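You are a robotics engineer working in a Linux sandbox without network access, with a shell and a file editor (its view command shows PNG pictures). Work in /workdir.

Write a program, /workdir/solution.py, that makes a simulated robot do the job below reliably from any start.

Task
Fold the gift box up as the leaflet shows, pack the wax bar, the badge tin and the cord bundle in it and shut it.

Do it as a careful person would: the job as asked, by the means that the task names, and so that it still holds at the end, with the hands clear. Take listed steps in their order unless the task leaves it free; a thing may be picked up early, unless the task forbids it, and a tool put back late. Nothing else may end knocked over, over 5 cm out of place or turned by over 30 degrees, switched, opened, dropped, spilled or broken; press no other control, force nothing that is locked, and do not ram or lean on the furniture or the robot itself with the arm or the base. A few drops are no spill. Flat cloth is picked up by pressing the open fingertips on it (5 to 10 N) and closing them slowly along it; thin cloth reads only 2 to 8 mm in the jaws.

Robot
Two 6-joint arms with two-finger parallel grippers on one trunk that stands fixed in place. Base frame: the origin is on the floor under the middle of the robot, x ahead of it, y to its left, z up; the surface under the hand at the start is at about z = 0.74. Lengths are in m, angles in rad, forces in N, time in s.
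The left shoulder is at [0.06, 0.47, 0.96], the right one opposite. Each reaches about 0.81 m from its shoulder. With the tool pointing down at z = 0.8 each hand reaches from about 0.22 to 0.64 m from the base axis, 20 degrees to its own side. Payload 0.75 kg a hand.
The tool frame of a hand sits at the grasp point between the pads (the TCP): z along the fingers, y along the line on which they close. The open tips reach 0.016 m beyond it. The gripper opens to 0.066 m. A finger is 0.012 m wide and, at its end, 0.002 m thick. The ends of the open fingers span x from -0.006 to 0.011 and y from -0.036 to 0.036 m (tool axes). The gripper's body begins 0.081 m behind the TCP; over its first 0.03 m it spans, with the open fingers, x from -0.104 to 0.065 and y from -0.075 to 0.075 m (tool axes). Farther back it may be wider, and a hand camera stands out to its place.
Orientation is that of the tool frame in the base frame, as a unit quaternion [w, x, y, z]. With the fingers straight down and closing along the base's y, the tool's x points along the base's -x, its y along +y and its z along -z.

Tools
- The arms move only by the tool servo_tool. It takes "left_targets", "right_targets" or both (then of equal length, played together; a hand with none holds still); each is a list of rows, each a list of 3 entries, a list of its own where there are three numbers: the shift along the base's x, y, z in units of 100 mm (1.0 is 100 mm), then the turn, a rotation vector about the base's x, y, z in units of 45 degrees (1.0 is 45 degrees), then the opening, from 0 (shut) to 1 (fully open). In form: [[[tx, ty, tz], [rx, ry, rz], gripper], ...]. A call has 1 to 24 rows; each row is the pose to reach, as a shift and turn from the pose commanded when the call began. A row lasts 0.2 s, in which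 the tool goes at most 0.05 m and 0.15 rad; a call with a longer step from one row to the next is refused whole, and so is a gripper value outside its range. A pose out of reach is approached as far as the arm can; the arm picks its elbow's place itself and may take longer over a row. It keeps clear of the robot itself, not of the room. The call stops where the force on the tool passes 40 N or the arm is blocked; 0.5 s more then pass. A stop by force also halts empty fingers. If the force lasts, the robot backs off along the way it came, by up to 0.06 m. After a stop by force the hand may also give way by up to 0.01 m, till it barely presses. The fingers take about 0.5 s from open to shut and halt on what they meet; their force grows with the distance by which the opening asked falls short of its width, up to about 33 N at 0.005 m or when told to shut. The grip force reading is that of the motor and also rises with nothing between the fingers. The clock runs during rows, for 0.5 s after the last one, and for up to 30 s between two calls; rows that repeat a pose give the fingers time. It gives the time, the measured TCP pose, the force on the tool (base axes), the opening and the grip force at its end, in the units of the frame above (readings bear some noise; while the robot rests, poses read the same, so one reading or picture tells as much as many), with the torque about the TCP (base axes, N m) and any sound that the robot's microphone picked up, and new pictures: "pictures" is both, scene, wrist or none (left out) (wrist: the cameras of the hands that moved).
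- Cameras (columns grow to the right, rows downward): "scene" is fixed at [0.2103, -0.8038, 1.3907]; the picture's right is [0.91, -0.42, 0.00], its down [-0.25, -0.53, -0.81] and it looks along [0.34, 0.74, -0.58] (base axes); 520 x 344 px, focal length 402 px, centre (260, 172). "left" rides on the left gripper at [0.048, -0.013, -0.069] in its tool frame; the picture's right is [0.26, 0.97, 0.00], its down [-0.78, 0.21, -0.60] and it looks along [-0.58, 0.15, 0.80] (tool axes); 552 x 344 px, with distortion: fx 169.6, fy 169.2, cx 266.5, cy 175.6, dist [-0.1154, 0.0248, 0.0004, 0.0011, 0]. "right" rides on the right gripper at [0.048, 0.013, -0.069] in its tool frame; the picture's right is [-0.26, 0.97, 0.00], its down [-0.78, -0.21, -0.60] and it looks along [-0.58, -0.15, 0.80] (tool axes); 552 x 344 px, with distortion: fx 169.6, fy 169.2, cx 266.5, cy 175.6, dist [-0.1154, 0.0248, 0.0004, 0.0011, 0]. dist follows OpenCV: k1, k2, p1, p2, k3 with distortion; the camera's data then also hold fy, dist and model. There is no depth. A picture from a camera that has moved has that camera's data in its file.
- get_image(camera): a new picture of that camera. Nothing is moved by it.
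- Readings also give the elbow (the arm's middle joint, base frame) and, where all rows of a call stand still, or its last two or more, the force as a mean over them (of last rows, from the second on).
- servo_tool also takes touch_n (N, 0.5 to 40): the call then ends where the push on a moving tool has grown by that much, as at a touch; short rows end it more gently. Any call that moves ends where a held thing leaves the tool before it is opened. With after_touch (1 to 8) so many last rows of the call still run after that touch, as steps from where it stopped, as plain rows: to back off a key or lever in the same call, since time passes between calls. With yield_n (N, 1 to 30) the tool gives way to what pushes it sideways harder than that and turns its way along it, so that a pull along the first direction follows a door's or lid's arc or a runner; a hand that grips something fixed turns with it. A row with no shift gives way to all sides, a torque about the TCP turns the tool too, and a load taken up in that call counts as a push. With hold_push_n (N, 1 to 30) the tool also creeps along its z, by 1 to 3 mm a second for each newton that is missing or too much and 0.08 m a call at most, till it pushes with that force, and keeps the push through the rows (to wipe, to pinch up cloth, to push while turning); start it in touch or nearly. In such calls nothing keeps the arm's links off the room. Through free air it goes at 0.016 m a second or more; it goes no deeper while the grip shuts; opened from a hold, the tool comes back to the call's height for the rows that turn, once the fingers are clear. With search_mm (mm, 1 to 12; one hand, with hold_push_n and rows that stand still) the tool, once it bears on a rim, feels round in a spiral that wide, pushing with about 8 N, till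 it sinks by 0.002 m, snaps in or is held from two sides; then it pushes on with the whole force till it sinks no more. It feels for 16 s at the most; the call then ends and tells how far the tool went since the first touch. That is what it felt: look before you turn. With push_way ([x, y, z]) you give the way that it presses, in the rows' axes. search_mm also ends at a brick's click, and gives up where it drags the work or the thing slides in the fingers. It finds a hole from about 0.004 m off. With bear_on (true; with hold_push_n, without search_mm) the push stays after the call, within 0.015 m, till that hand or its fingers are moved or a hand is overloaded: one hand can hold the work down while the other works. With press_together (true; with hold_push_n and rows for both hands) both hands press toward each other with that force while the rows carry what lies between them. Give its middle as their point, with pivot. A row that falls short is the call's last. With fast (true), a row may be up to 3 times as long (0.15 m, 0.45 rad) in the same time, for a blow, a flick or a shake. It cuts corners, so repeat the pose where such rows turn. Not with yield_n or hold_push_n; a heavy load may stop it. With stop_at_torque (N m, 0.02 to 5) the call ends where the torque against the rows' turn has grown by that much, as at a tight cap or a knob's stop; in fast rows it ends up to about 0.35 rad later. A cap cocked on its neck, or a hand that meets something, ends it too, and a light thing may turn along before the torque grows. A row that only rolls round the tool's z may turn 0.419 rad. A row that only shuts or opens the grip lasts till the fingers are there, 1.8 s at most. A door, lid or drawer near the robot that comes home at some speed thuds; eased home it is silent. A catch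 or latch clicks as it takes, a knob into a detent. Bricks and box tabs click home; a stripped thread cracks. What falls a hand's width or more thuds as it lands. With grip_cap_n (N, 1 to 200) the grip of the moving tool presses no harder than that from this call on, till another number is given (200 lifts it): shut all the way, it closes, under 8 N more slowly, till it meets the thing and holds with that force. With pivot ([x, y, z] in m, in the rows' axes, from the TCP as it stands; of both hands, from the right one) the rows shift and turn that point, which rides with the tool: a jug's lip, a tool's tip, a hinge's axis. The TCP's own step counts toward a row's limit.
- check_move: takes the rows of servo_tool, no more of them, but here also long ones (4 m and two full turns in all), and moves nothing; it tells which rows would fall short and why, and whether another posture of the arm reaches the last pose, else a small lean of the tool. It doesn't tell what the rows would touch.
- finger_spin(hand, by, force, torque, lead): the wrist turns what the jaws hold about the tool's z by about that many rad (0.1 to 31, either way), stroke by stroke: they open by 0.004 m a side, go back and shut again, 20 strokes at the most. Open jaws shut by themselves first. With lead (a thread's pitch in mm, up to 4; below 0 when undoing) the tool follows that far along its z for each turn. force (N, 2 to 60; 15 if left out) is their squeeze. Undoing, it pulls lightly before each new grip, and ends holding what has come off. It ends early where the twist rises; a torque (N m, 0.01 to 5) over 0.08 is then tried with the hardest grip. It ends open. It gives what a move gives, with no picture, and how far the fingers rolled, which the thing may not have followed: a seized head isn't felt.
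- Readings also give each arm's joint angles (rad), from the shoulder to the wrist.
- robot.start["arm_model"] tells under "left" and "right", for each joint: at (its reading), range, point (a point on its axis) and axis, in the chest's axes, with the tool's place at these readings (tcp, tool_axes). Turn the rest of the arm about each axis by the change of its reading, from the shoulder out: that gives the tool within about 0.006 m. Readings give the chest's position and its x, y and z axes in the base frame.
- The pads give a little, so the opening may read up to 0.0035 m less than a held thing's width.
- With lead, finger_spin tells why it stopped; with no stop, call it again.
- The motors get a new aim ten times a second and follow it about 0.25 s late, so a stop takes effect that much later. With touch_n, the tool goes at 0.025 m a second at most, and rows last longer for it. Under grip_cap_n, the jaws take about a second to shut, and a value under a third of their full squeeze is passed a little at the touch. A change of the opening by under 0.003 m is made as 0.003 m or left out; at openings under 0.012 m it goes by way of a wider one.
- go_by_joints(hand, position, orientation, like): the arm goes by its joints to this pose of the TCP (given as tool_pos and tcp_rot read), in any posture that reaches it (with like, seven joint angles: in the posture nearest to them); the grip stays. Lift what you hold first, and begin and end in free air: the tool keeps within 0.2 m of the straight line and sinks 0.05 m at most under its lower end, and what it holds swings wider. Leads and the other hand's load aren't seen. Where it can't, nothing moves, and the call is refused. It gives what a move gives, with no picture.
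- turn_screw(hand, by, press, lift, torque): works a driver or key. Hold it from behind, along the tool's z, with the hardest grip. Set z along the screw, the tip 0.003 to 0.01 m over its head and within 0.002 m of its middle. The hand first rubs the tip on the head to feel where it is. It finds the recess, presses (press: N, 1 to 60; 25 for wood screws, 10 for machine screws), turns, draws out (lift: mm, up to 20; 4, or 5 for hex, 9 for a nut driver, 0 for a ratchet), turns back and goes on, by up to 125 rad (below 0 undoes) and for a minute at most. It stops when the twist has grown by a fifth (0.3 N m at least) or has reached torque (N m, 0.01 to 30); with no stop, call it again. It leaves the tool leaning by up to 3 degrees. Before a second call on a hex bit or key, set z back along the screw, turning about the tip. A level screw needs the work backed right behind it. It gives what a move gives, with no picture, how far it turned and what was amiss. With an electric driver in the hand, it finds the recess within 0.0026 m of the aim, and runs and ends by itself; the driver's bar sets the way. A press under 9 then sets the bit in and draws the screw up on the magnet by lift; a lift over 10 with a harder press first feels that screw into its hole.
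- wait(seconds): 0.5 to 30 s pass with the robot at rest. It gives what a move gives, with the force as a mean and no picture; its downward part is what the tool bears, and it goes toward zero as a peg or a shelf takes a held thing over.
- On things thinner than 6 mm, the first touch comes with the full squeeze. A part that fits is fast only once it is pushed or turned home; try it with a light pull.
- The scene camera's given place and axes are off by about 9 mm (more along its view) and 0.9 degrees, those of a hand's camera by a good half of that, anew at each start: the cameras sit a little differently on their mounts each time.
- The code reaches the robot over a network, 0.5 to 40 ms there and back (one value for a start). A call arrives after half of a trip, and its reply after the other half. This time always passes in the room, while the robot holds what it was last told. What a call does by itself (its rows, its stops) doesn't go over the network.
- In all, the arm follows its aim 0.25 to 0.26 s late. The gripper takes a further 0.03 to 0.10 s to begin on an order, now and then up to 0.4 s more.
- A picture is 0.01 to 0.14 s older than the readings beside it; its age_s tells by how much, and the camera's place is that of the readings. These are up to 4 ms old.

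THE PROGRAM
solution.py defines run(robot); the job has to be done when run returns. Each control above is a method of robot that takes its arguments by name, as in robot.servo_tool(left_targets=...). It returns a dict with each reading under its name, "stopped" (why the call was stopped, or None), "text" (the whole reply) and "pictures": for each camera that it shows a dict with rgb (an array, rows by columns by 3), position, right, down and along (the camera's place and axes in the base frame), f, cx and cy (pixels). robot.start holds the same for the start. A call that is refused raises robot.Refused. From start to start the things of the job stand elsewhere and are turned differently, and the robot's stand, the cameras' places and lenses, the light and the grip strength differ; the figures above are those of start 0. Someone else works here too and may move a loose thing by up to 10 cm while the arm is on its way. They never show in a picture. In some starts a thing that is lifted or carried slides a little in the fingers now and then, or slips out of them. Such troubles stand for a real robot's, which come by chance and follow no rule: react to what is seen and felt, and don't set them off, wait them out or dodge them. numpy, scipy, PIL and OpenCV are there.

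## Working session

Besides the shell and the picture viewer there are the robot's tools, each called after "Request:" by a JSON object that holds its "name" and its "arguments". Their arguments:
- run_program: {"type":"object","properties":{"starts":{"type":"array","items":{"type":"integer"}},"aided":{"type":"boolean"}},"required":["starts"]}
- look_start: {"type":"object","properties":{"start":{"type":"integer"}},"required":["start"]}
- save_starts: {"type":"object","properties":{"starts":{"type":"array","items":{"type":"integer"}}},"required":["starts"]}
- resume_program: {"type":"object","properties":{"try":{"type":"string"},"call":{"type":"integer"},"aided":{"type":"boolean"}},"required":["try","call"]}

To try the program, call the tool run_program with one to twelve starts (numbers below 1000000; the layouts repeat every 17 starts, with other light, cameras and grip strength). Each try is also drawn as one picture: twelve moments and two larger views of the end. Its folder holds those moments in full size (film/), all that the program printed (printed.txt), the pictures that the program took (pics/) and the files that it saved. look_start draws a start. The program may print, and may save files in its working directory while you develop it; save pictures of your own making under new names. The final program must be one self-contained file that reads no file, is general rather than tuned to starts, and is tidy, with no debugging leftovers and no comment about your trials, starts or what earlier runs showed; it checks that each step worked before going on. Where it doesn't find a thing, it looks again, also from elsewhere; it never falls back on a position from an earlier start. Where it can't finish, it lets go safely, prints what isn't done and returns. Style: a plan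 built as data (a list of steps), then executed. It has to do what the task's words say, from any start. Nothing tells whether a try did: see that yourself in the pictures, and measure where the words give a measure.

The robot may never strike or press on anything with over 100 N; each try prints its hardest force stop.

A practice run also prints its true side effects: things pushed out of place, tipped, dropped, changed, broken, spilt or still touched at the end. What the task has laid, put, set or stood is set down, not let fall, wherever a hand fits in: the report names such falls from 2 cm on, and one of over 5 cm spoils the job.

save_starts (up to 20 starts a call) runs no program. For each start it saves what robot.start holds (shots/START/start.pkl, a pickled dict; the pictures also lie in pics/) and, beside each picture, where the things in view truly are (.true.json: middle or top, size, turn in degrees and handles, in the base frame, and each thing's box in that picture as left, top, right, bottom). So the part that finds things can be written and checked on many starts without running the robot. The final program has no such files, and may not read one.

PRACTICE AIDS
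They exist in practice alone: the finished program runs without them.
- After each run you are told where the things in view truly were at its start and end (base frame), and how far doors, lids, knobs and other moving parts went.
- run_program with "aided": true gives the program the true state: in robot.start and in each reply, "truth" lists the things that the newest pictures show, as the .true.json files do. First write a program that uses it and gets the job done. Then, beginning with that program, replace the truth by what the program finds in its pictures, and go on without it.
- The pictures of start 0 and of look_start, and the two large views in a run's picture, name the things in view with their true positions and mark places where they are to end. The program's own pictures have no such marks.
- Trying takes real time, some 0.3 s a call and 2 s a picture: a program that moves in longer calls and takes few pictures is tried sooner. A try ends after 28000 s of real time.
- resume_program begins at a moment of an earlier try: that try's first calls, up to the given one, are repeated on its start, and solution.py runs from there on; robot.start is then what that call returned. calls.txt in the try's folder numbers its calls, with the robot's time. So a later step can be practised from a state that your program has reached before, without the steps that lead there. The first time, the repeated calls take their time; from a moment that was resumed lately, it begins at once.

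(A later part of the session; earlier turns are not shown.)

```bash
cd /workdir && cat src/c_cam.py src/d_kin.py src/e_track.py
```

```text
# ---------------------------------------------------------------- pictures

class Picture:
    """A camera picture with its lens, and the colour planes that the fits use."""

    def __init__(self, name, data, joints=None):
        self.name, self.joints = name, joints
        self.rgb = np.asarray(data['rgb'])
        self.size = vec(*self.rgb.shape[1::-1])
        self.focal = vec(data['f'], data.get('fy', data['f']))
        self.centre = vec(data['cx'], data['cy'])
        self.dist = vec(*data.get('dist', (0, 0, 0, 0, 0)))
        axes = orthonormal(np.array([data['right'], data['down'], data['along']], float).T)
        self.read_pose = pose(axes, 1000 * vec(*data['position']))
        smooth = cv2.GaussianBlur(self.rgb.astype(np.float32), (0, 0), 0.7) + 8
        self.value = smooth.max(2) - 8
        robot = smooth[(self.value > 15) & (self.value < max(60, np.percentile(self.value, 3)))]
        self.colour = smooth / np.median(robot / robot[:, 1:2], 0)  # white balance on the robot's grey
        red, blue = self.colour[..., 0], self.colour[..., 2]
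        warmth = np.log(red / blue)
        self.card = np.clip((warmth - 0.08) / 0.08, 0, 1) * (self.value > 35)
        self.table = np.clip((-warmth - 0.08) / 0.08, 0, 1) * (self.value > 35)
        self.bluish = blue - 0.72 * red

    def project(self, points):
        """Pixels of points given in the camera's frame."""
        xy = points[..., :2] / np.maximum(points[..., 2:], 1.0)
        x, y = xy[..., 0], xy[..., 1]
        k1, k2, p1, p2, k3 = self.dist
        r2 = x * x + y * y
        gain = 1 + r2 * (k1 + r2 * (k2 + r2 * k3))
        bent = np.stack([x * gain + 2 * p1 * x * y + p2 * (r2 + 2 * x * x),
                         y * gain + p1 * (r2 + 2 * y * y) + 2 * p2 * x * y], -1)
        return self.centre + self.focal * bent

    def rays(self, pixels):
        """Rays through pixels, in the camera's frame."""
        K = np.array([[self.focal[0], 0, self.centre[0]], [0, self.focal[1], self.centre[1]], [0, 0, 1]])
        flat = np.asarray(pixels, float).reshape(-1, 1, 2)
        stop = (cv2.TERM_CRITERIA_COUNT, 30, 0)
        xy = cv2.undistortPointsIter(flat, K, self.dist, None, None, stop)[:, 0]
        return np.c_[xy, np.ones(len(xy))]

    def shows(self, points, margin=3.0):
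        """Which points, given in the camera's frame, lie in the field of view."""
        pixels = self.project(points)
        ahead = np.linalg.norm(points[..., :2], axis=-1) < 3 * points[..., 2] - 30
        return ahead & np.all((pixels > margin) & (pixels < self.size - 1 - margin), -1)


def sample(plane, pixels, order=1):
    return map_coordinates(plane, [pixels[..., 1], pixels[..., 0]], order=order, mode='nearest')


def gauss_newton(residual, start, prior, spread, rounds=3, soft=0.6):
    """Robust least squares with a normal prior; gives the solution and its covariance."""
    x = np.array(start, float)
    for _ in range(rounds):
        r = residual(x)
        J = np.stack([(residual(x + 0.01 * e) - r) / 0.01 for e in np.eye(len(x))], 1)
        weight = 1 / (1 + (r / soft) ** 2)
        H = (J.T * weight) @ J + np.diag(1 / spread ** 2)
        x -= np.linalg.solve(H, (J.T * weight) @ r + (x - prior) / spread ** 2)
    return x, np.linalg.inv(H)


# ---------------------------------------------------------------- hand and eye

TIP = vec(2.5, 0, 16.0)


def nominal_mount(side):
    s = 1 if side == 'right' else -1
    axes = np.array([[-0.256 * s, 0.9666, 0], [-0.775, -0.2055 * s, -0.598], [-0.578, -0.1535 * s, 0.802]])
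    return pose(orthonormal(axes.T), (48.0, 12.6 * s, -69.5))


def finger_outline(width):
    """Points on the fingertips' outline as the hand camera sees it, and their tangents (tool frame)."""
    near, far = vec(7.3, 0, 16), vec(-2.3, 0, 16)
    strut, pad = vec(0.209, 0.413, -1), vec(-0.346, 0.091, -1)
    lines = [(near + 2.2 * Y, strut, np.arange(3, 26, 2.0), 1),
             (near, far - near, vec(0.25, 0.4, 0.6, 0.75), -1),
             (far, pad, np.arange(3, 36, 3.0), -1)]
    points = np.vstack([start + np.outer(ts, way) for start, way, ts, _ in lines]) + width / 2 * Y
    tangents = np.vstack([np.tile(sign * way, (len(ts), 1)) for _, way, ts, sign in lines])
    return np.vstack([points, points * (1, -1, 1)]), unit(np.vstack([tangents, tangents * (-1, 1, -1)]))


def fit_mount(side, shots):
    """The camera's pose in the tool frame, from (picture, opening) pairs that show the fingertips."""
    nominal = nominal_mount(side)

    def mount(x):
        return pose(rot(x[:3]) @ nominal[:3, :3], nominal[:3, 3] + x[3:])

    def look(x, picture, width):
        points, tangents = finger_outline(width)
        back = inv(mount(x))
        uv = picture.project(apply(back, points))
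        way = unit(picture.project(apply(back, points + 0.1 * tangents)) - uv)
        return uv, way[:, ::-1] * (1, -1)

    x = np.zeros(6)
    for reach in (24, 16, 10, 6, 4, 2):
        offsets = np.arange(-reach, reach + 0.01, 0.25)
        found = []
        for picture, width in shots:
            uv, normal = look(x, picture, width)
            n = normal[:, None]
            grid = uv[:, None] + n * offsets[:, None]
            inside, outside = sample(picture.value, grid - n), sample(picture.value, grid + n)
            score = (outside - inside) * (sample(picture.value, grid - 2.5 * n) < 90)
            found.append((uv + normal * offsets[score.argmax(1), None], normal, score.max(1) > 15))

        def residual(x):
            return np.concatenate([np.sum((look(x, *shot)[0] - uv) * normal, 1)[good] / 0.3
                                   for shot, (uv, normal, good) in zip(shots, found)])

        x, _ = gauss_newton(residual, x, np.zeros(6), vec(0.5, 0.5, 0.5, 4, 4, 5), soft=max(reach / 1.5, 1.5))
    fitted = np.sum(abs(residual(x)) < 3) / sum(len(good) for _, _, good in found)
    return mount(x), fitted


# ---------------------------------------------------------------- arm kinematics

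UPPER_ARM, ELBOW_OFFSET, FOREARM, HAND = 305.8, 11.23, 300.0, 199.7
JOINT_RANGE = np.degrees([[-3.05, 3.05], [-1.815, 1.2217], [0.035, 3.1], [-3.05, 3.05], [-1.83, 2.199], [-3.05, 3.05]])

STIFFNESS = vec(250, 330, 250, 60, 65, 40)  # N m / rad
FRICTION = vec(0.23, 0.67, 0.48, 0.17, 0.13, 0.31)  # by so much a moving joint trails its command
SAG = np.array([[0, 0, 0], [0.86, 0.6, 0.2], [0, 0.57, 0], [0, 0, 0.41], [0, 0, 0.36], [0, 0, 0]])  # per level link


def shoulder_of(side):
    return vec(60, 470 if side == 'left' else -470, 960)


def joints_for(side, tool, near=None):
    """Joint angles for a tool pose (the wrist posture nearest to `near`), or None out of reach."""
    wrist = tool[:3, 3] - HAND * tool[:3, 2] - shoulder_of(side)
    distance = np.linalg.norm(wrist)
    if distance >= UPPER_ARM + FOREARM:
        return None
    bend = np.degrees(np.arccos((distance ** 2 - UPPER_ARM ** 2 - FOREARM ** 2) / (2 * UPPER_ARM * FOREARM)))
    inner = np.degrees(np.arcsin(FOREARM * np.sin(np.radians(bend)) / distance))
    q1 = np.degrees(np.arctan2(wrist[1], wrist[0]))
    q2 = np.degrees(np.arccos(wrist[2] / distance)) - inner - ELBOW_OFFSET
    q3 = bend + ELBOW_OFFSET
    R = (rot(Z, q1) @ rot(Y, q2 + q3)).T @ tool[:3, :3]
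    q4, q5, q6 = np.degrees([np.arctan2(R[1, 2], R[0, 2]), np.arccos(np.clip(R[2, 2], -1, 1)),
                             np.arctan2(R[2, 1], -R[2, 0])])
    s = -1 if side == 'left' else 1
    options = [vec(s * q1, q2, q3, s * q4, q5, s * q6), vec(s * q1, q2, q3, s * q4 + 180, -q5, s * q6 + 180)]
    if near is None:
        return options[0]
    options = [near + wrap(q - near) for q in options]
    return min(options, key=lambda q: np.abs(q - near).sum())


def joint_margin(q):
    return -90.0 if q is None else np.min(np.minimum(q - JOINT_RANGE[:, 0], JOINT_RANGE[:, 1] - q))


def arm_links(side, q):
    """At these joint angles: each joint's axis, a point on each axis, and the tool's pose."""
    s = -1 if side == 'left' else 1
    swing = rot(Z, s * q[0])
    forearm = swing @ rot(Y, q[1] + q[2])
    bent = forearm @ rot(Z, s * q[3]) @ rot(Y, q[4])
    shoulder = shoulder_of(side)
    elbow = shoulder + UPPER_ARM * (swing @ rot(Y, q[1] + ELBOW_OFFSET))[:, 2]
    wrist = elbow + FOREARM * forearm[:, 2]
    axes = np.array([s * Z, swing[:, 1], swing[:, 1], s * forearm[:, 2], bent[:, 1], s * bent[:, 2]])
    points = np.array([shoulder, shoulder, elbow, wrist, wrist, wrist])
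    return axes, points, pose(bent @ rot(Z, s * q[5]), wrist + HAND * bent[:, 2])


def tool_at(side, q):
    return arm_links(side, q)[2]


def give(side, q, push):
    """How far the joints give way under the arm's weight and a push of the fingertips (N)."""
    axes, points, tool = arm_links(side, q)
    links = unit(np.array([points[2] - points[1], points[3] - points[2], tool[:3, 2]]))
    sag = np.sum(SAG * (axes @ np.cross(links, -Z).T), 1)
    torque = np.sum(axes * np.cross((apply(tool, TIP) - points) / 1000, push), 1)
    return sag - np.degrees(torque / STIFFNESS)
# ---------------------------------------------------------------- tracking the box

class Outline:
    """Where a camera (posed in the box frame) should see card against the bare table."""

    def __init__(self, picture, camera, angles, chosen=slice(None)):
        poses = panel_poses(angles)
        stack = np.array(list(poses.values()))[EDGE_PANEL[chosen]]
        R, eye, back = stack[:, :3, :3], camera[:3, 3], inv(camera)
        middle = np.einsum('nij,nj->ni', R, EDGE_POINT[chosen]) + stack[:, :3, 3]
        outward = np.einsum('nij,nj->ni', R, EDGE_NORMAL[chosen])
        tangent = np.cross(R[:, :, 2], outward)
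        across = unit(np.cross(tangent, middle - eye))
        across *= np.where(np.sum(across * outward, 1) < 0, -1, 1)[:, None]
        face = R[:, :, 2] * np.sign(np.sum(across * R[:, :, 2], 1))[:, None]
        self.points = middle + CARD / 2 * np.where(EDGE_CREASED[chosen, None], across, face)
        self.moves = EDGE_MOVES[chosen]
        self.picture, self.back, self.poses = picture, back, poses
        self.pixels = self.project(self.points)
        way = unit(self.project(self.points + 0.1 * tangent) - self.pixels)
        self.normal = way[:, ::-1] * (1, -1)
        self.normal *= np.sign(np.sum(self.normal * (self.project(self.points + across) - self.pixels), 1))[:, None]
        pixel = np.linalg.norm(middle - eye, axis=1, keepdims=True) / picture.focal[0]
        self.free = picture.shows(apply(back, self.points), 4)
        for gap in (0.5 + 1.5 * pixel, 0.5 + 4 * pixel):
            self.free &= np.isinf(first_hit(poses, eye, self.points + across * gap))

    def project(self, points):
        return self.picture.project(apply(self.back, points))

    def agreement(self, gap=3.0):
        """For each point, from 1 (card inside and table outside) to -1 (the picture contradicts it)."""
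        inside, outside = self.pixels - gap * self.normal, self.pixels + gap * self.normal
        card, table = self.picture.card, self.picture.table
        wrong = np.maximum(sample(table, inside), sample(card, outside))
        return self.free * (sample(card, inside) * sample(table, outside) - wrong)

    def match(self, reach):
        """How far along its normal each point's edge lies in the picture, and where one was found."""
        offsets = np.arange(-np.max(reach), np.max(reach) + 0.01, 0.5)
        n = self.normal[:, None]
        grid = self.pixels[:, None] + n * offsets[:, None]
        picture = self.picture
        step = sample(picture.bluish, grid + n) - sample(picture.bluish, grid - n)
        score = step * (sample(picture.card, grid - 3 * n) > 0.5) * (sample(picture.table, grid + 3 * n) > 0.5)
        score *= abs(offsets) <= np.reshape(reach, (-1, 1))
        best = np.argmax(score * (1 - 0.4 * abs(offsets) / offsets[-1]), 1)
        near = np.maximum(score - 0.6 * score.max(1, keepdims=True), 0) * (abs(offsets - offsets[best, None]) < 1.6)
        return near @ offsets / np.maximum(near.sum(1), 1e-6), self.free & (score.max(1) > 8) & (near.sum(1) > 0)

    def slopes(self):
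        """Pixels along the normals for a turn and a shift of the whole box, and for a turn of each crease."""
        pull = np.stack([np.sum((self.project(self.points + 0.01 * e) - self.pixels) * self.normal, 1) / 0.01
                         for e in np.eye(3)], 1)
        columns = []
        for name in CREASES:
            panel, T = PANELS[name], self.poses[name]
            columns.append(np.cross(self.points - apply(T, panel.point), pull) @ (T[:3, :3] @ panel.axis))
        return np.hstack([np.radians(np.cross(self.points, pull)), pull, np.radians(np.array(columns).T) * self.moves])


class Estimate:
    """A Kalman filter over the box's place, its creases, and the errors of the joints and cameras."""

    JOINTS = {'left': slice(4, 10), 'right': slice(10, 16)}
    CAMERAS = {'scene': slice(16, 22), 'left': slice(22, 28), 'right': slice(28, 34)}
    FOLDS = slice(34, None)
    JITTER = vec(0.15, 0.15, 0.15, 0.5, 0.5, 0.5)

    def __init__(self, mounts):
        self.mounts = mounts
        self.x = np.r_[0, 0, 0, TABLE_Z, np.zeros(30 + len(CREASES))]
        joints, hand = (0.3, 0.5, 0.5, 1.5, 1.8, 1.8), (0.4, 0.4, 0.4, 0.3, 0.3, 0.3)
        spread = np.r_[20, 20, 5, 1.5, joints, joints, 0.7, 0.7, 0.7, 7, 7, 7, hand, hand, [0.1] * len(CREASES)]
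        self.P = np.diag(spread ** 2)

    @property
    def box(self):
        return flat_pose(*self.x[:4])

    @property
    def angles(self):
        return dict(zip(CREASES, self.x[self.FOLDS]))

    def offsets(self, side):
        return self.x[self.JOINTS[side]]

    def spread(self, crease):
        i = self.FOLDS.start + CREASES.index(crease)
        return np.sqrt(self.P[i, i])

    def reset(self, i, value, spread):
        self.x[i] = value
        self.P[i, :] = self.P[:, i] = 0
        self.P[i, i] = spread ** 2

    def expect_box(self, box, shift, turn):
        for i, (value, spread) in enumerate(((box[0, 3], shift), (box[1, 3], shift), (yaw_of(box), turn))):
            self.reset(i, value, spread)

    def expect_crease(self, crease, angle, spread):
        self.reset(self.FOLDS.start + CREASES.index(crease), angle, spread)

    def camera(self, picture, x=None):
        """The true pose of the camera that took a picture."""
        x = self.x if x is None else x
        error = x[self.CAMERAS[picture.name]]
        if picture.name == 'scene':
            return pose(rot(error[:3]) @ picture.read_pose[:3, :3], picture.read_pose[:3, 3] + error[3:])
        tool = tool_at(picture.name, picture.joints + x[self.JOINTS[picture.name]])
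        R = rot(error[:3])
        return tool @ pose(R, TIP - R @ TIP + error[3:]) @ self.mounts[picture.name]

    def view(self, picture, u):
        """The camera's pose in the box frame; u is the state followed by this one picture's own error."""
        return inv(flat_pose(*u[:4])) @ self.camera(picture, u) @ pose(rot(u[-6:-3]), u[-3:])

    def outline(self, picture, u, chosen=slice(None)):
        return Outline(picture, self.view(picture, u), dict(zip(CREASES, u[self.FOLDS])), chosen)

    def slopes(self, picture, u, outline):
        """Pixels along the outline's normals for a change of each entry of u."""
        H = np.zeros((6 + len(CREASES), len(u)))
        H[6:, self.FOLDS.start:-6] = np.eye(len(CREASES))
        here = self.view(picture, u)
        used = np.r_[0:4, self.JOINTS.get(picture.name, slice(0, 0)), self.CAMERAS[picture.name], -6:0]
        for i in used:
            move = here @ inv(self.view(picture, u + 0.01 * np.eye(len(u))[i]))
            H[:6, i] = np.r_[rotvec(move), move[:3, 3]] / 0.01
        return outline.slopes() @ H

    def scan(self, picture, u, crease, spread):
        """The angle of a doubtful crease at which the outline agrees best with the picture."""
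        i = self.FOLDS.start + CREASES.index(crease)
        chosen = EDGE_MOVES[:, CREASES.index(crease)]
        angles = np.arange(max(u[i] - 4 * spread, 0), u[i] + 3 * spread, 2.0)
        scores = [self.outline(picture, u + (a - u[i]) * np.eye(len(u))[i], chosen).agreement().sum()
                  - 0.5 * ((a - u[i]) / spread) ** 2 for a in angles]
        return angles[np.argmax(scores)] if max(scores) > 3 else u[i]

    def fit(self, picture):
        """The state that explains a picture best, its covariance, and how many outline points agree and disagree."""
        prior = np.r_[self.x, np.zeros(6)]
        P = block_diag(self.P, np.diag(self.JITTER ** 2))
        known, u = np.linalg.inv(P), prior.copy()
        doubtful = [name for name in CREASES if self.spread(name) > 6]
        firm = ~EDGE_MOVES[:, [CREASES.index(name) for name in doubtful]].any(1)
        for turn, limit in enumerate((40, 26, 14, 7, 4, 5, 3, 2.5)):
            if turn == 5:
                for name in doubtful:
                    u[self.FOLDS.start + CREASES.index(name)] = self.scan(picture, u, name, self.spread(name))
            outline = self.outline(picture, u)
            J = self.slopes(picture, u, outline)
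            reach = np.minimum(2.5 + 3.5 * np.sqrt(np.sum((J @ P) * J, 1)), limit)
            gaps, found = outline.match(reach)
            found &= firm | (turn >= 5)
            J, gaps, step = J[found], gaps[found], np.zeros(len(u))
            for soft in (max(limit / 2, 1.0), max(limit / 4, 0.8), max(limit / 6, 0.6)):
                weight = 1 / (1 + ((gaps - J @ step) / soft) ** 2) / 1.2 ** 2
                information = known + (J.T * weight) @ J
                step = np.linalg.solve(information, (J.T * weight) @ gaps + known @ (prior - u))
            u += step
        agreement = self.outline(picture, u).agreement()
        surprise = (u - prior) @ known @ (u - prior)
        return u[:-6], np.linalg.inv(information)[:-6, :-6], np.sum(agreement > 0.5), np.sum(agreement < -0.5), surprise

    def update(self, picture):
        """Take a picture in if it shows the box about where it is thought to be."""
        x, P, right, wrong, surprise = self.fit(picture)
        if right < 20 or wrong > 0.25 * right or surprise > 80:
            return False
        self.x, self.P = x, P
        return True

    def search(self, pictures, shift, turn):
        """Places within so much of the expected one, best first, where the box would cover card and no table."""
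        poses = np.array(list(panel_poses(self.angles).values()))[EDGE_PANEL[::8]]
        points = np.einsum('nij,nj->ni', poses[:, :3, :3], (EDGE_POINT - 9 * EDGE_NORMAL)[::8]) + poses[:, :3, 3]
        steps = np.arange(-shift, shift + 1, 14.0)
        shifts = np.array([(dx, dy, 0) for dx in steps for dy in steps])
        views = [(p, inv(self.camera(p)), p.card - 1.5 * p.table) for p in pictures]
        found = []
        for yaw in self.x[2] + np.arange(-turn, turn + 1, 6.0):
            places = apply(flat_pose(*self.x[:2], yaw, self.x[3]), points) + shifts[:, None]
            score = np.zeros(len(shifts))
            for picture, back, plane in views:
                seen = apply(back, places)
                score += np.sum(sample(plane, picture.project(seen), 0) * picture.shows(seen, 0), 1)
            found.append((score.max(), *(self.x[:2] + shifts[score.argmax(), :2]), yaw))
        return [flat_pose(*place) for _, *place in sorted(found, reverse=True)[:4]]
```

```bash
cd /workdir && cat exp/devkit.py exp/f2.py w/lg.sh w/ed.py w/show.py w/dev.py w/dry.py w/dryhooks.py; ls runs start0 start0/pics; ls runs/024_start7
```

```text
import pickle,signal,sys,copy,traceback,time
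np.set_printoptions(precision=1,suppress=True,linewidth=220)
def _too_long(*a): raise TimeoutError('watchdog')
SH={'back wall':'back','right back ear':'back ear+','left back ear':'back ear-','lid':'lid','right side':'side+','left side':'side-','right lid wing':'wing+','left lid wing':'wing-','front wall':'front','right front ear':'front ear+','left front ear':'front ear-','wall top':'rim','inner wall':'inner','lid flap':'flap'}
AB=lambda n: n.replace('front ear','fe').replace('back ear','be').replace('side','s').replace('wing','w')
class Spy:
    def __init__(s,r,n=0): s.r=r; s.start=r.start; s.n=n; s.ang={}; s.T={}; s.Bt=None; s.t=0; s.last={}; s.note(r.start); s.Refused=getattr(r,'Refused',Exception)
    def note(s,r):
        s.last=r; s.t=r.get('t',s.t); T={t['name']:t for t in r.get('truth',[])}; s.T.update(T)
        s.ang.update({SH[n[9:]]:t['now'] for n,t in T.items() if n[9:] in SH})
        if 'gift box' in T: b=T['gift box']; s.Bt=flat_pose(b['centre'][0]*1e3,b['centre'][1]*1e3,b['yaw']); s.tilt=b['tilt']; s.bz=b['centre'][2]*1e3-741.5
    def __getattr__(s,k):
        f=getattr(s.r,k)
        def g(**a):
            s.n+=1
            if s.n>3000: raise TimeoutError('too many calls')
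            r=f(**a); s.note(r); return r
        return g
D=type('D',(),{})(); D.log=[]; D.verbose=1; D.shown={}; D.depth=0
def _truth():
    sp=D.spy
    if sp.Bt is None: return ''
    ch={n:a for n,a in sp.ang.items() if abs(a-D.shown.get(n,0))>.9}; D.shown.update(ch)
    return f"| {sp.Bt[0,3]:.0f},{sp.Bt[1,3]:.0f},{yaw_of(sp.Bt):.0f}"+(f" tilt{sp.tilt} z{sp.bz:.0f}" if sp.tilt or abs(sp.bz)>1.2 else '')+' '+' '.join(f"{AB(n)}={a:.0f}" for n,a in ch.items())
def _caller():
    f=sys._getframe(2); names=[]
    while f and 'self' in f.f_locals and not isinstance(f.f_locals['self'],Job) or f and 'self' not in f.f_locals:
        names.append(f.f_code.co_name); f=f.f_back
    return (f"{f.f_code.co_name}." if f else '')+(names[-1] if names else '')
def _show(arm,tag):
    B=inv(arm.estimate.box); T=B@arm.tool; w=arm.opening; r=D.spy.last
    extra=[l[:90] for l in r.get('text','').split('\n') if l and not l.startswith(('t:','left_','right_','chest','truth','right joints','left joints','stops so far'))]
    e=apply(B,tip_of(arm.tool))-apply(B,tip_of(arm.aim)); F=B[:3,:3]@arm.force
    print(f"#{D.spy.n} {D.spy.t:.0f}s {tag} {arm.side[0]} [{' '.join('%.0f'%v for v in tip_of(T))}] L{np.degrees(np.arccos(min(1,-T[2,2]))):.0f} e[{' '.join('%.1f'%v for v in e)}] F[{' '.join('%.0f'%v for v in F)}] w{w:.1f}/{arm.grip:.0f}",_truth(),*extra)
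_send,_wait,_update=Arm.send,Arm.wait,Estimate.update
def send(self,*a,**k):
    tag=_caller(); D.depth+=1
    try: r=_send(self,*a,**k)
    except Trouble: D.depth==1 and _show(self,tag+' HALT'); raise
    finally: D.depth-=1
    if k.get('pictures','none')=='none' and not D.depth: _show(self,tag)
    return r
def wait(self,seconds): _wait(self,seconds); _show(self,'wait')
def update(self,p):
    x0,P0=self.x.copy(),self.P.copy(); f=self.fit(p); keep=self.fit; self.fit=lambda p: f
    try: ok=_update(self,p)
    finally: del self.fit
    _keep(p,x0,P0,self)
    ang=' '.join(f"{AB(n)}={a:.0f}({D.spy.ang.get(n,0):.0f})" for n,a in self.angles.items() if abs(a-x0[34+CREASES.index(n)])>1 or abs(a-D.spy.ang.get(n,a))>3)
    err='' if D.spy.Bt is None else wrap(self.x[:3]-(*D.spy.Bt[:2,3],yaw_of(D.spy.Bt)))
    print(f"#{D.spy.n} look {p.name[0]} {f[2]}/{f[3]}/{f[4]:.0f}{'' if ok else ' REJECTED'} moved{wrap(self.x[:3]-x0[:3])} err{err} {ang}")
    return ok
def _keep(p,x0,P0,est):
    name=f'my_{D.spy.n:03d}_{p.name}.png'
    if not D.dry: cv2.imwrite(name,p.rgb[...,::-1])
    D.log.append(dict(n=D.spy.n,file=name,name=p.name,joints=p.joints,data={k:v for k,v in p._data.items() if k!='rgb'},x0=x0,P0=P0,x=est.x.copy(),P=est.P.copy(),mounts=est.mounts,ang=dict(D.spy.ang),Bt=D.spy.Bt,T=copy.deepcopy(D.spy.T)))
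_pic=Picture.__init__
def pic_init(self,name,data,joints=None): _pic(self,name,data,joints); self._data=data
Arm.send,Arm.wait,Estimate.update,Picture.__init__=send,wait,update,pic_init
def snap(job,arm,which='both'):
    for p in arm.pictures(which): _keep(p,job.estimate.x.copy(),job.estimate.P.copy(),job.estimate)
    print(f'#{D.spy.n} snap',_truth())
def freeze(job):
    def flat(o):
        if isinstance(o,Arm): return ('ARM',o.side)
        if isinstance(o,dict): return {k:flat(v) for k,v in o.items()}
        if hasattr(o,'__dict__') and type(o).__name__ in globals(): return ('OBJ',type(o).__name__,flat(o.__dict__))
        if isinstance(o,list): return [flat(v) for v in o]
        return o
    return pickle.dumps(dict(job=flat({k:v for k,v in job.__dict__.items() if k not in('robot','arms','estimate','first')}),est=job.estimate.__dict__,
        arms={s:{k:v for k,v in a.__dict__.items() if k not in('robot','estimate')} for s,a in job.arms.items()},n=D.spy.n,ang=D.spy.ang))
def thaw(state,robot):
    d=pickle.loads(state); job=Job.__new__(Job); job.robot=D.spy=Spy(robot,d['n']); D.spy.ang={**d['ang'],**D.spy.ang}; D.shown=dict(D.spy.ang)
    job.estimate=Estimate.__new__(Estimate); job.estimate.__dict__=d['est']; job.arms={}
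    for s,v in d['arms'].items():
        a=job.arms[s]=Arm.__new__(Arm); a.__dict__=v; a.robot=job.robot; a.estimate=job.estimate
    def un(o):
        if isinstance(o,tuple) and o and isinstance(o[0],str) and o[0]=='ARM': return job.arms[o[1]]
        if isinstance(o,tuple) and o and isinstance(o[0],str) and o[0]=='OBJ': x=globals()[o[1]].__new__(globals()[o[1]]); x.__dict__=un(o[2]); return x
        if isinstance(o,dict): return {k:un(v) for k,v in o.items()}
        if isinstance(o,list): return [un(v) for v in o]
        return o
    job.__dict__.update(un(d['job'])); return job
def dev_run(robot,steps,real=3600):
    """steps: list of (name, function of the job)"""
    signal.signal(signal.SIGALRM,_too_long); signal.alarm(real); signal.signal(signal.SIGVTALRM,_too_long); signal.setitimer(signal.ITIMER_VIRTUAL,900)
    import io,builtins; D.out=io.StringIO(); keep=sys.stdout
    if type(robot).__name__!='Fake': sys.stdout=D.out
    D.dry=type(robot).__name__=='Fake'; states={}; t0=time.time()
    if STATE: job=thaw(STATE,robot); steps=steps[[n for n,_ in steps].index(FROM):]
    else: D.spy=Spy(robot); job=Job(D.spy)
    if D.dry: robot.attach(job)
    try:
        for name,f in steps:
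            states[name]=(D.spy.n,freeze(job)); print(f'== {name} at call {D.spy.n}'); f(job)
        states['END']=(D.spy.n,freeze(job))
    except Exception as e: print('FAILED',repr(e)[:150],[(f.name,f.lineno) for f in traceback.extract_tb(e.__traceback__)][1:])
    finally:
        signal.alarm(0)
        if not D.dry: pickle.dump(D.log,open('log.pkl','wb')); pickle.dump(states,open('states.pkl','wb'))
        print('END call',D.spy.n,f'real {time.time()-t0:.0f}s',' '.join(f"{AB(n)}={a:.0f}" for n,a in D.spy.ang.items()))
        sys.stdout=keep
        if not D.dry: open('log.txt','w').write(D.out.getvalue()); print(''.join(D.out.getvalue().splitlines(True)[-2:]))
def go1(j): j.drag_box(j.right,j.place_for('side'+j.near,[yaw_of(j.box)]))
def go2(j):
    p=j.place_for('side'+j.far,[150,165]); print('place',p[:2,3],yaw_of(p))
    j.carry_box(j.right,'side'+j.near,*([flat_pose(510,-450,90)] if j.near=='-' else []),p)
STEPS=[('find',lambda j:j.find_box()),('park',lambda j:j.park(j.left)),
 ('drag',go1),
 ('side1',lambda j:j.fold('side'+j.near,70)),
 ('align',go2),
 ('side2',lambda j:j.fold('side'+j.far,70))]
def run(robot): dev_run(robot,STEPS,1500)
#!/bin/bash
# lg.sh RUN START [from-step] [grep -v pattern]
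f=$(ls -d /workdir/runs/$(printf %03d $1)_start$2*)/log.txt
sed -n "/== ${3:-}/,\$p" $f | grep -Ev "${4:-^$}" | sed 's/\.follow//' | cut -c1-170
def edit(path):
    global s,P
    P='/workdir/'+path; s=open(P).read()
def save(): open(P,'w').write(s)
def swap(start,end,new):
    global s
    a=s.index(start); b=s.index(end,a) if end else len(s); s=s[:a]+new+s[b:]; save()
def rep(a,b):
    global s
    assert a in s,a
    s=s.replace(a,b); save()
# show.py RUN cols scale 12r 13s ...   pictures with the fitted model
exec(open('/workdir/w/dev.py').read())
log=loadlog(sys.argv[1]); ims=[]
for a in sys.argv[4:]:
    for e in log:
        if e['n']==int(a[:-1]) and e['name'][0]==a[-1]:
            im=drawfit(estimate_of(e),e['pic'],float(sys.argv[3])); cv2.putText(im,a,(4,14),0,.5,(0,255,255),1); ims.append(im); break
grid(ims,int(sys.argv[2]))
import glob,pickle,sys,os
for f in sorted(glob.glob('/workdir/src/[a-e]_*.py')): exec(open(f).read())
np.set_printoptions(precision=1,suppress=True,linewidth=200)
SH={'back wall':'back','right back ear':'back ear+','left back ear':'back ear-','lid':'lid','right side':'side+','left side':'side-','right lid wing':'wing+','left lid wing':'wing-','front wall':'front','right front ear':'front ear+','left front ear':'front ear-','wall top':'rim','inner wall':'inner','lid flap':'flap'}
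def rundir(n): return '/workdir/runs/'+n if '_' in str(n) else sorted(glob.glob('/workdir/runs/*'))[-1] if n=='L' else glob.glob(f'/workdir/runs/{int(n):03d}_*')[0]
def loadlog(n):
    d=rundir(n); log=pickle.load(open(d+'/log.pkl','rb'))
    for e in log:
        for c,p in e['pictures'].items(): p['rgb']=cv2.imread(d+'/'+p['file'])[...,::-1].copy()
    return log
def toolpose(e,h):
    q=e[h+'_tcp_rot']; return pose(Rotation.from_quat([*q[1:],q[0]]).as_matrix(),1000*np.array(e[h+'_tool_pos']))
def truebox(e):
    T={t['name']:t for t in e['truth']}; b=T['gift box']; yaw=b['yaw']
    a=T.get('gift box inner wall'); c=T.get('gift box lid') or T.get('gift box back wall')
    if a and c:
        d=np.array(c['pivot'])-a['pivot']; y2=np.degrees(np.arctan2(d[1],d[0]))-90
        if abs(wrap(y2-yaw))<.8 and np.linalg.norm(d[:2])>.15: yaw=y2
    return flat_pose(b['centre'][0]*1e3,b['centre'][1]*1e3,yaw),{SH[n[9:]]:t['now'] for n,t in T.items() if n[9:] in SH}
def drawbox(pic,cam,angles,sc=1.5,f=None):
    im=cv2.resize(pic.rgb[...,::-1],None,fx=sc,fy=sc,interpolation=cv2.INTER_CUBIC); P=panel_poses(angles)
    for n,p in PANELS.items():
        pts=np.vstack([c+np.outer(np.linspace(0,1,30),e) for c,e in zip(p.corners,p.edges)]); pts=apply(P[n],np.c_[pts,np.full(len(pts),CARD/2)])
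        vis=first_hit(P,cam[:3,3],pts)>.97; q=apply(inv(cam),pts); uv=pic.project(q)
        for u in uv[vis&(q[:,2]>10)&pic.shows(q,0)]: im[int((u[1]+.5)*sc),int((u[0]+.5)*sc)]=(255,255,0)
    if f:
        for u,r in zip(f['target'],f['r']): cv2.circle(im,tuple(((u+.5)*sc).astype(int)),1,(0,255,0) if abs(r)<1 else (0,0,255),-1)
    return im
def grid(ims,cols,name='/workdir/w/a.png'):
    H=max(i.shape[0] for i in ims);W=max(i.shape[1] for i in ims)
    ims=[np.pad(i,((0,H-i.shape[0]),(0,W-i.shape[1]),(0,0))) for i in ims]
    while len(ims)%cols: ims.append(ims[0]*0)
    cv2.imwrite(name,np.vstack([np.hstack(ims[i:i+cols]) for i in range(0,len(ims),cols)]))

def drawfit(est,pic,sc=1.5):
    u=np.r_[est.x,np.zeros(6)]; im=drawbox(pic,est.view(pic,u),est.angles,sc); o=est.outline(pic,u); a=o.agreement()
    for p,v,f in zip(o.pixels,a,o.free):
        if f: cv2.circle(im,tuple(((p+.5)*sc).astype(int)),1,(0,255,0) if v>.5 else (0,0,255) if v<-.5 else (0,255,255),-1)
    return im
def readq(r,h):
    q=np.degrees(np.delete(r[h+'_joint angles'],2)); T=tool_at(h,q); T[:3,3]=1e3*vec(*r[h+'_tool_pos']); return joints_for(h,T,q)

def loadlog(n):
    d=rundir(n); log=pickle.load(open(d+'/log.pkl','rb'))
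    for e in log:
        e['pic']=Picture(e['name'],dict(e['data'],rgb=cv2.imread(d+'/'+e['file'])[...,::-1].copy()),e['joints'])
    return log
def estimate_of(e,before=False):
    est=Estimate(e['mounts']); est.x,est.P=(e['x0'].copy(),e['P0'].copy()) if before else (e['x'].copy(),e['P'].copy()); return est
import sys,pickle,os
os.chdir('/workdir'); exec(open('solution.py').read())
class Fake:
    dry=True
    class Refused(Exception): pass
    def __init__(s,i):
        s.start=pickle.load(open(f'shots/{i}/start.pkl','rb')); s.t=0; s.w={'left':66,'right':66}; s.job=None
        s.q={h:np.degrees(np.delete(s.start[h+'_joint angles'],2)) for h in s.w}; s.cmd={h:tool_at(h,s.q[h]) for h in s.w}
    def attach(s,job):
        s.job=job
        for h,a in job.arms.items(): s.cmd[h]=a.sent; s.q[h]=a.joints
        exec(open('/workdir/w/dryhooks.py').read(),globals())
    def reply(s,pics={}):
        d={'text':'','stopped':None,'t':s.t,'pictures':pics}
        for h in s.w:
            a=s.job and s.job.arms[h]; q=a.aim_joints if a else s.q[h]
            d.update({h+'_joint angles':np.insert(np.radians(q),2,0),h+'_tool_pos':tool_at(h,q)[:3,3]/1e3,h+'_ft_force':-a.push if a else [0,0,0],h+'_gripper_width':max(s.w[h],2.5)/1e3,h+'_grip_force':12})
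        return d
    def go_by_joints(s,hand,position,orientation):
        s.cmd[hand]=pose(Rotation.from_quat([*orientation[1:],orientation[0]]).as_matrix(),1e3*vec(*position)); s.t+=1.3; return s.reply()
    def servo_tool(s,pictures='none',**k):
        pics={}
        for h in s.w:
            if h+'_targets' not in k: continue
            rows=k[h+'_targets']; assert 1<=len(rows)<=24; C=last=s.cmd[h]
            for sh,tu,g in rows:
                T=pose(rot(45*vec(*tu))@C[:3,:3],C[:3,3]+100*vec(*sh))
                assert np.linalg.norm((T-last)[:3,3])<50 and np.linalg.norm(rotvec(T@inv(last)))<8.55,('row too long',(T-last)[:3,3],rotvec(T@inv(last)))
                last=T; s.w[h]=g*65.9; check(s,h,T)
            s.cmd[h]=last; s.t+=.2*len(rows)+.5
            if pictures in('wrist','both'): pics[h]=s.start['pictures'][h]
            if pictures in('scene','both'): pics['scene']=s.start['pictures']['scene']
        return s.reply(pics)
    def wait(s,seconds): s.t+=seconds; return s.reply()
    def check_move(s,**k): return {'text':''}
def boxpts(x,y,z): return [(a,b,c) for a in np.linspace(*x,3) for b in np.linspace(*y,3) for c in z]
BODY=np.array(boxpts((-28,28),(-75,75),(-72,-95))+boxpts((35,65),(-30,30),(-60,-88))+boxpts((-104,-35),(-28,28),(-80,-130))+boxpts((-30,30),(-30,30),(-160,-200,-230)))
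worst={}
def check(s,h,T):
    P=apply(T,BODY); o='left' if h=='right' else 'right'; tag=sys._getframe(2); 
    for what,v in (('table',P[:,2].min()-740),('slab',np.maximum(P[:,0]-185,P[:,2]-830).min()),('other',np.linalg.norm(P[:,None]-apply(s.cmd[o],BODY),axis=2).min()-25),('leaflet',680-P[:,0].max())):
        if v<8 and v<worst.get((what,D.spy.n),99): worst[what,D.spy.n]=round(v)
for i in sys.argv[1:]:
    worst.clear(); run(Fake(int(i))); print('close:',worst)
_look0=globals().setdefault('_look0',Job.look)
Job.glance=lambda self,arm,which='wrist': bool(arm.pictures(which))
runs:
002_start0
003_start0
004_start0
005_start0
005_start13
006_start0
007_start0
008_start7
009_start7
010_start7
011_start7
012_start7
013_start7
014_start7
015_start7
016_start7
017_start12
017_start3
017_start8
018_start12
018_start3
018_start8
019_start0
019_start2
019_start7
020_start0
020_start7
021_start0
021_start3
021_start7
022_start0
022_start7
023_start0
023_start7
024_start0
024_start7

start0:
pics

start0/pics:
000_left.json
000_left.png
000_right.json
000_right.png
000_scene.json
000_scene.png
calls.txt
film
film.png
log.pkl
log.txt
my_002_left.png
my_002_right.png
my_002_scene.png
my_005_right.png
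my_010_right.png
my_010_scene.png
my_012_right.png
my_014_right.png
my_024_right.png
my_026_right.png
my_036_right.png
my_046_right.png
my_047_right.png
my_047_scene.png
my_049_right.png
my_050_right.png
my_050_scene.png
my_055_right.png
my_055_scene.png
my_057_right.png
my_059_right.png
my_067_right.png
my_070_right.png
my_079_right.png
my_082_right.png
my_086_right.png
my_089_right.png
my_093_right.png
my_096_right.png
my_102_right.png
my_105_right.png
my_109_right.png
my_112_right.png
my_116_right.png
my_119_right.png
my_124_right.png
my_128_right.png
my_130_right.png
my_134_right.png
my_137_right.png
my_143_right.png
my_146_right.png
my_151_right.png
my_154_right.png
my_159_right.png
my_162_right.png
my_167_right.png
my_170_right.png
my_175_right.png
my_178_right.png
my_183_right.png
my_186_right.png
my_190_right.png
my_194_right.png
my_196_right.png
my_207_right.png
my_209_right.png
my_215_right.png
my_218_right.png
my_224_right.png
my_227_right.png
my_232_right.png
my_235_right.png
my_239_right.png
my_242_right.png
my_246_right.png
my_249_right.png
my_256_right.png
my_259_right.png
my_264_right.png
my_267_right.png
my_274_right.png
pics
printed.txt
solution.py
states.pkl
```

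View /workdir/start0/pics/000_scene.png

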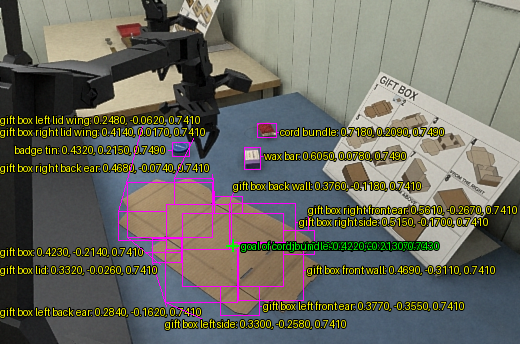

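```bash
cd /workdir && w/lg.sh 24 7 side1 'look_at_flap|approach' | head -90; echo; w/lg.sh 22 7 side1 'look_at_flap|approach' | head -30
```

```text
== side1 at call 10
#12 look r 133/4/1 moved[-0.9 -0.3 -0. ] err[-0.1 -1.1 -0.5] 
#13 25s pry r [98 -0 13] L2 e[0.8 -0.1 1.3] F[-1 -0 3] w66.0/0 | 448,-296,159 
#14 look r 114/1/1 moved[-0.7  0.2 -0. ] err[-0.8 -0.9 -0.5] 
#16 29s pry.press r [99 1 2] L2 e[1.6 1.1 -0.3] F[-0 2 22] w66.0/0 | 448,-296,159 
#17 30s pry r [98 1 1] L2 e[1.3 0.8 -0.5] F[3 1 23] w60.5/15 | 447,-295,159 
#18 32s pry r [97 1 6] L6 e[0.8 1.3 -0.8] F[7 6 23] w60.0/14 | 447,-295,159 s+=10
#19 37s pry r [86 2 21] L43 e[-0.4 1.7 -3.6] F[9 7 21] w52.8/0 | 447,-295,159 s+=6
#20 45s wait r [86 1 21] L43 e[-1.2 1.3 -3.8] F[9 5 19] w52.8/0 | 448,-295,159 
#21 47s pry r [91 1 14] L23 e[-2.1 0.8 -2.5] F[-1 -1 7] w54.5/0 | 448,-295,159 
#22 49s pry r [94 -1 75] L24 e[0.6 -1.0 -1.1] F[0 -0 -3] w66.0/0 | 449,-295,159 
#24 look r 133/5/4 moved[1.4 0.9 0.3] err[-0.3 -1.  -0.2] s+=5(6)
#25 53s pry r [97 -0 13] L2 e[-0.5 -0.3 1.2] F[0 0 2] w66.0/0 | 449,-295,159 
#26 look r 112/3/0 moved[-0.1  0.1  0. ] err[-0.4 -0.9 -0.2] 
#28 57s pry.press r [98 2 1] L2 e[0.8 2.1 -0.5] F[0 1 26] w66.0/0 | 449,-295,159 
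#29 58s pry r [97 2 1] L2 e[0.6 2.1 -0.5] F[5 5 22] w61.0/16 | 448,-294,159 
#30 60s pry r [96 3 6] L6 e[0.3 2.6 -0.9] F[6 5 22] w60.5/14 | 448,-294,159 s+=16
#31 65s pry r [85 2 22] L43 e[-0.7 2.5 -3.0] F[10 8 23] w54.7/6 | 449,-294,160 s+=61
#32 73s wait r [84 2 22] L43 e[-1.9 1.6 -2.8] F[8 7 22] w54.7/5 | 450,-293,160 
#33 76s pry r [89 -0 14] L23 e[-4.4 -0.5 -2.0] F[-1 -1 8] w55.9/0 | 463,-299,159 s+=32
#34 78s pry r [92 -1 75] L24 e[-0.5 -0.9 -1.5] F[1 1 -3] w66.0/0 | 464,-299,158 
#36 look r 126/7/6 moved[13.8 -4.1 -0.8] err[-1.7 -1.   0.1] s+=32(32)
#37 82s bend r [117 1 66] L45 e[0.9 0.6 0.3] F[-1 -1 3] w43.9/0 | 464,-299,158 
#38 85s bend r [83 -0 20] L45 e[-1.1 -0.0 0.2] F[1 4 2] w43.9/0 | 464,-299,158 
#39 87s bend r [89 -1 18] L46 e[-2.4 -1.0 2.3] F[-1 0 5] w2.9/31 | 474,-305,158 s+=38
#41 97s bend r [53 -0 22] L44 e[-9.2 -0.2 5.5] F[-0 2 12] w1.9/31 | 468,-300,159 s+=134
#42 107s wait r [53 -0 21] L44 e[-9.1 -0.4 5.1] F[-0 2 12] w1.9/31 | 467,-300,159 
#43 110s bend r [75 -3 30] L5 e[-3.0 -2.6 8.1] F[-0 1 8] w1.9/31 | 468,-299,158 s+=85
#44 112s bend r [78 -0 72] L5 e[0.1 -0.2 -0.3] F[-0 -0 -4] w39.8/0 | 468,-299,158 s+=80
#46 look r 104/35/1 REJECTED moved[0. 0. 0.] err[-5.7 -1.   0.1] s+=77(80)
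#47 look s 274/11/0 moved[-9.4 -0.7 -0.1] err[-1.1 -1.7 -0. ] s+=80(80)
#47 look r 145/5/28 moved[-5.3 -0.2  0.2] err[-6.3 -1.9  0.2] s+=83(80)
== align at call 47
place [ 331.1 -315.2] 165.0
#48 116s carry_box.travel r [77 -1 81] L0 e[0.4 -0.6 0.5] F[3 3 1] w49.9/0 | 468,-299,158 
#49 look r 106/40/5 REJECTED moved[0. 0. 0.] err[-6.3 -1.9  0.2] s+=83(80)
#50 look s 285/14/1 moved[ 0.2 -0.7  0.1] err[-6.2 -2.7  0.2] s+=83(80)
#50 look r 107/13/5 moved[ 0.6  0.6 -0.1] err[-5.6 -2.1  0.1] s+=83(80)
#51 119s carry_box r [77 1 26] L0 e[0.8 0.7 0.8] F[-1 1 1] w49.9/0 | 468,-299,158 
#52 120s carry_box r [78 2 24] L1 e[1.4 2.3 -1.3] F[0 1 5] w1.9/31 | 464,-297,159 s+=90
#53 122s carry_box r [193 73 26] L0 e[0.5 1.7 0.6] F[-3 -3 -3] w1.9/31 | 333,-311,166 
#54 124s carry_box r [193 71 80] L0 e[0.5 0.1 -0.3] F[0 1 -3] w50.2/0 | 333,-312,166 s+=80
#55 look s 250/22/2 moved[-2.5  0.9  0.1] err[-4.4 -2.3 -0.9] 
#55 look r 111/8/4 moved[-0.7  0.9 -0.1] err[-5.1 -1.4 -0.9] 
== side2 at call 55
#57 look r 97/2/8 moved[ 0.8 -0.6  0. ] err[-4.3 -2.  -0.9] 
#58 129s pry r [-93 -2 10] L2 e[4.0 -1.5 -1.8] F[4 1 2] w66.0/0 | 333,-312,166 
#59 look r 89/3/3 moved[0.5 0.2 0. ] err[-3.8 -1.8 -0.9] 
#63 137s pry.press r [-97 2 1] L2 e[0.3 1.6 -0.6] F[-2 -1 19] w65.5/0 | 333,-312,166 
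#64 137s pry.press r [-97 2 1] L2 e[0.3 1.6 -0.6] F[-3 -1 21] w65.5/0 | 333,-312,166 
#65 139s pry r [-94 3 1] L3 e[1.8 3.0 -0.8] F[-9 -4 18] w60.0/7 | 329,-312,165 
#66 141s pry r [-92 4 5] L5 e[3.5 4.1 -1.5] F[-8 -5 15] w59.0/5 | 327,-312,165 s-=9
#67 look r 64/6/1 moved[-1.5  0.  -0.1] err[ 0.8 -1.7 -0. ] s-=-0(9)
#68 143s pry r [-93 5 16] L5 e[3.8 5.4 -5.2] F[-1 -0 -4] w57.6/0 | 325,-312,165 s-=0
#69 144s pry r [-91 4 9] L3 e[5.9 3.7 -2.6] F[4 2 2] w65.8/0 | 325,-312,165 
#70 look r 92/1/28 moved[-2.4  0.2 -0.2] err[ 0.4 -1.5 -0.3] 
#75 154s pry.press r [-98 0 1] L2 e[-0.3 0.1 -0.8] F[1 1 18] w65.8/0 | 325,-312,165 
#76 154s pry.press r [-98 0 1] L2 e[-0.3 0.1 -0.9] F[-2 -0 24] w65.8/0 | 325,-312,165 
#77 156s pry r [-96 0 1] L3 e[-0.4 0.2 -0.7] F[-6 -3 17] w60.0/9 | 327,-312,165 
#78 158s pry r [-92 2 5] L5 e[3.5 2.3 -1.5] F[-7 -5 12] w58.3/4 | 322,-312,164 s-=9
#79 look r 66/5/1 moved[-1.7 -0.4 -0.4] err[ 1.7 -1.9  0.3] s-=-0(9)
#80 160s pry r [-96 -0 18] L5 e[1.7 1.2 -3.5] F[0 -0 -3] w57.1/0 | 321,-312,165 s-=-0
#81 161s pry r [-95 -1 10] L3 e[2.7 -0.7 -0.7] F[3 2 2] w65.5/0 | 321,-312,165 
#82 look r 89/3/24 moved[-2.2  0.3 -0.2] err[ 0.5 -1.6 -0.9] 
#84 165s pry.press r [-98 -1 1] L3 e[-0.6 -1.2 -0.3] F[1 -1 21] w65.3/0 | 321,-312,165 
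#85 166s pry r [-98 -1 1] L3 e[-2.3 -0.9 -0.4] F[-10 -5 13] w56.4/0 | 323,-312,164 
#86 look r 81/3/1 moved[-0.6  1.  -0.4] err[-2.1 -0.7 -0.2] 
#87 169s pry r [-97 1 16] L3 e[0.3 0.3 -0.8] F[-4 -0 -3] w56.4/0 | 319,-312,164 
#88 170s pry r [-96 -0 12] L4 e[0.8 -0.5 1.6] F[3 1 2] w66.0/0 | 319,-312,164 
#89 look r 89/1/15 moved[-1.7 -0.6  0. ] err[ 0.2 -1.3 -0.2] 
#91 174s pry.press r [-97 0 1] L4 e[0.3 0.2 0.6] F[2 2 23] w65.5/0 | 319,-312,164 
#92 175s pry r [-100 -0 1] L3 e[-4.0 -0.1 0.2] F[-8 -3 14] w58.1/2 | 319,-312,164 
#93 look r 82/2/1 moved[-1.2  0.5 -0.1] err[-1.  -0.8 -0.2] 
#94 177s pry r [-98 1 15] L4 e[-1.2 0.5 -1.1] F[-3 -1 -4] w57.4/0 | 319,-312,164 
#95 178s pry r [-97 -0 10] L5 e[0.4 -0.2 -0.1] F[3 2 2] w66.0/0 | 319,-312,164 
#96 look r 91/3/1 moved[-0.3 -0.7  0. ] err[-1.4 -1.5 -0.2] 
#99 184s pry.press r [-97 1 2] L5 e[0.1 0.5 1.1] F[2 1 29] w64.8/0 | 319,-312,164 
#100 184s pry.press r [-97 1 2] L5 e[0.3 0.5 1.2] F[4 2 24] w65.3/0 | 319,-312,164 
#101 186s pry r [-100 0 1] L4 e[-4.0 0.2 0.8] F[-8 -3 11] w58.1/3 | 319,-312,164 
#102 look r 82/4/1 moved[0.1 0.6 0. ] err[-1.3 -0.9 -0.2] 
#103 188s pry r [-96 2 14] L4 e[-0.8 0.9 -1.5] F[-5 -3 -3] w57.1/0 | 316,-312,164 
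#104 189s pry r [-96 1 11] L5 e[1.4 0.9 1.2] F[3 3 2] w66.0/0 | 316,-312,164 
#105 look r 91/2/14 moved[-1.6 -0.5 -0. ] err[ 0.1 -1.4 -0.2] 
#107 192s pry.press r [-98 0 2] L5 e[-0.6 0.1 1.8] F[1 -0 26] w65.0/0 | 316,-312,164 
#108 194s pry r [-101 -0 1] L4 e[-4.9 -0.0 1.2] F[-8 -4 16] w57.1/2 | 316,-312,164 
#109 look r 82/0/1 moved[-1.5  0.4  0.1] err[-1.4 -1.  -0.2] 
#110 196s pry r [-98 2 12] L5 e[0.1 1.8 -3.0] F[-3 -1 -4] w56.2/0 | 315,-312,164 
#111 197s pry r [-98 1 10] L4 e[-0.4 1.1 -0.7] F[-1 1 2] w66.0/0 | 315,-312,164 
#112 look r 90/3/2 moved[-0.7 -0.4  0. ] err[-1.1 -1.4 -0.1] 
#114 201s pry.press r [-99 1 2] L4 e[-1.4 1.0 1.0] F[2 3 24] w65.5/0 | 315,-312,164 
sed: can't read /workdir/runs/022_start7/log.txt: No such file or directory
```

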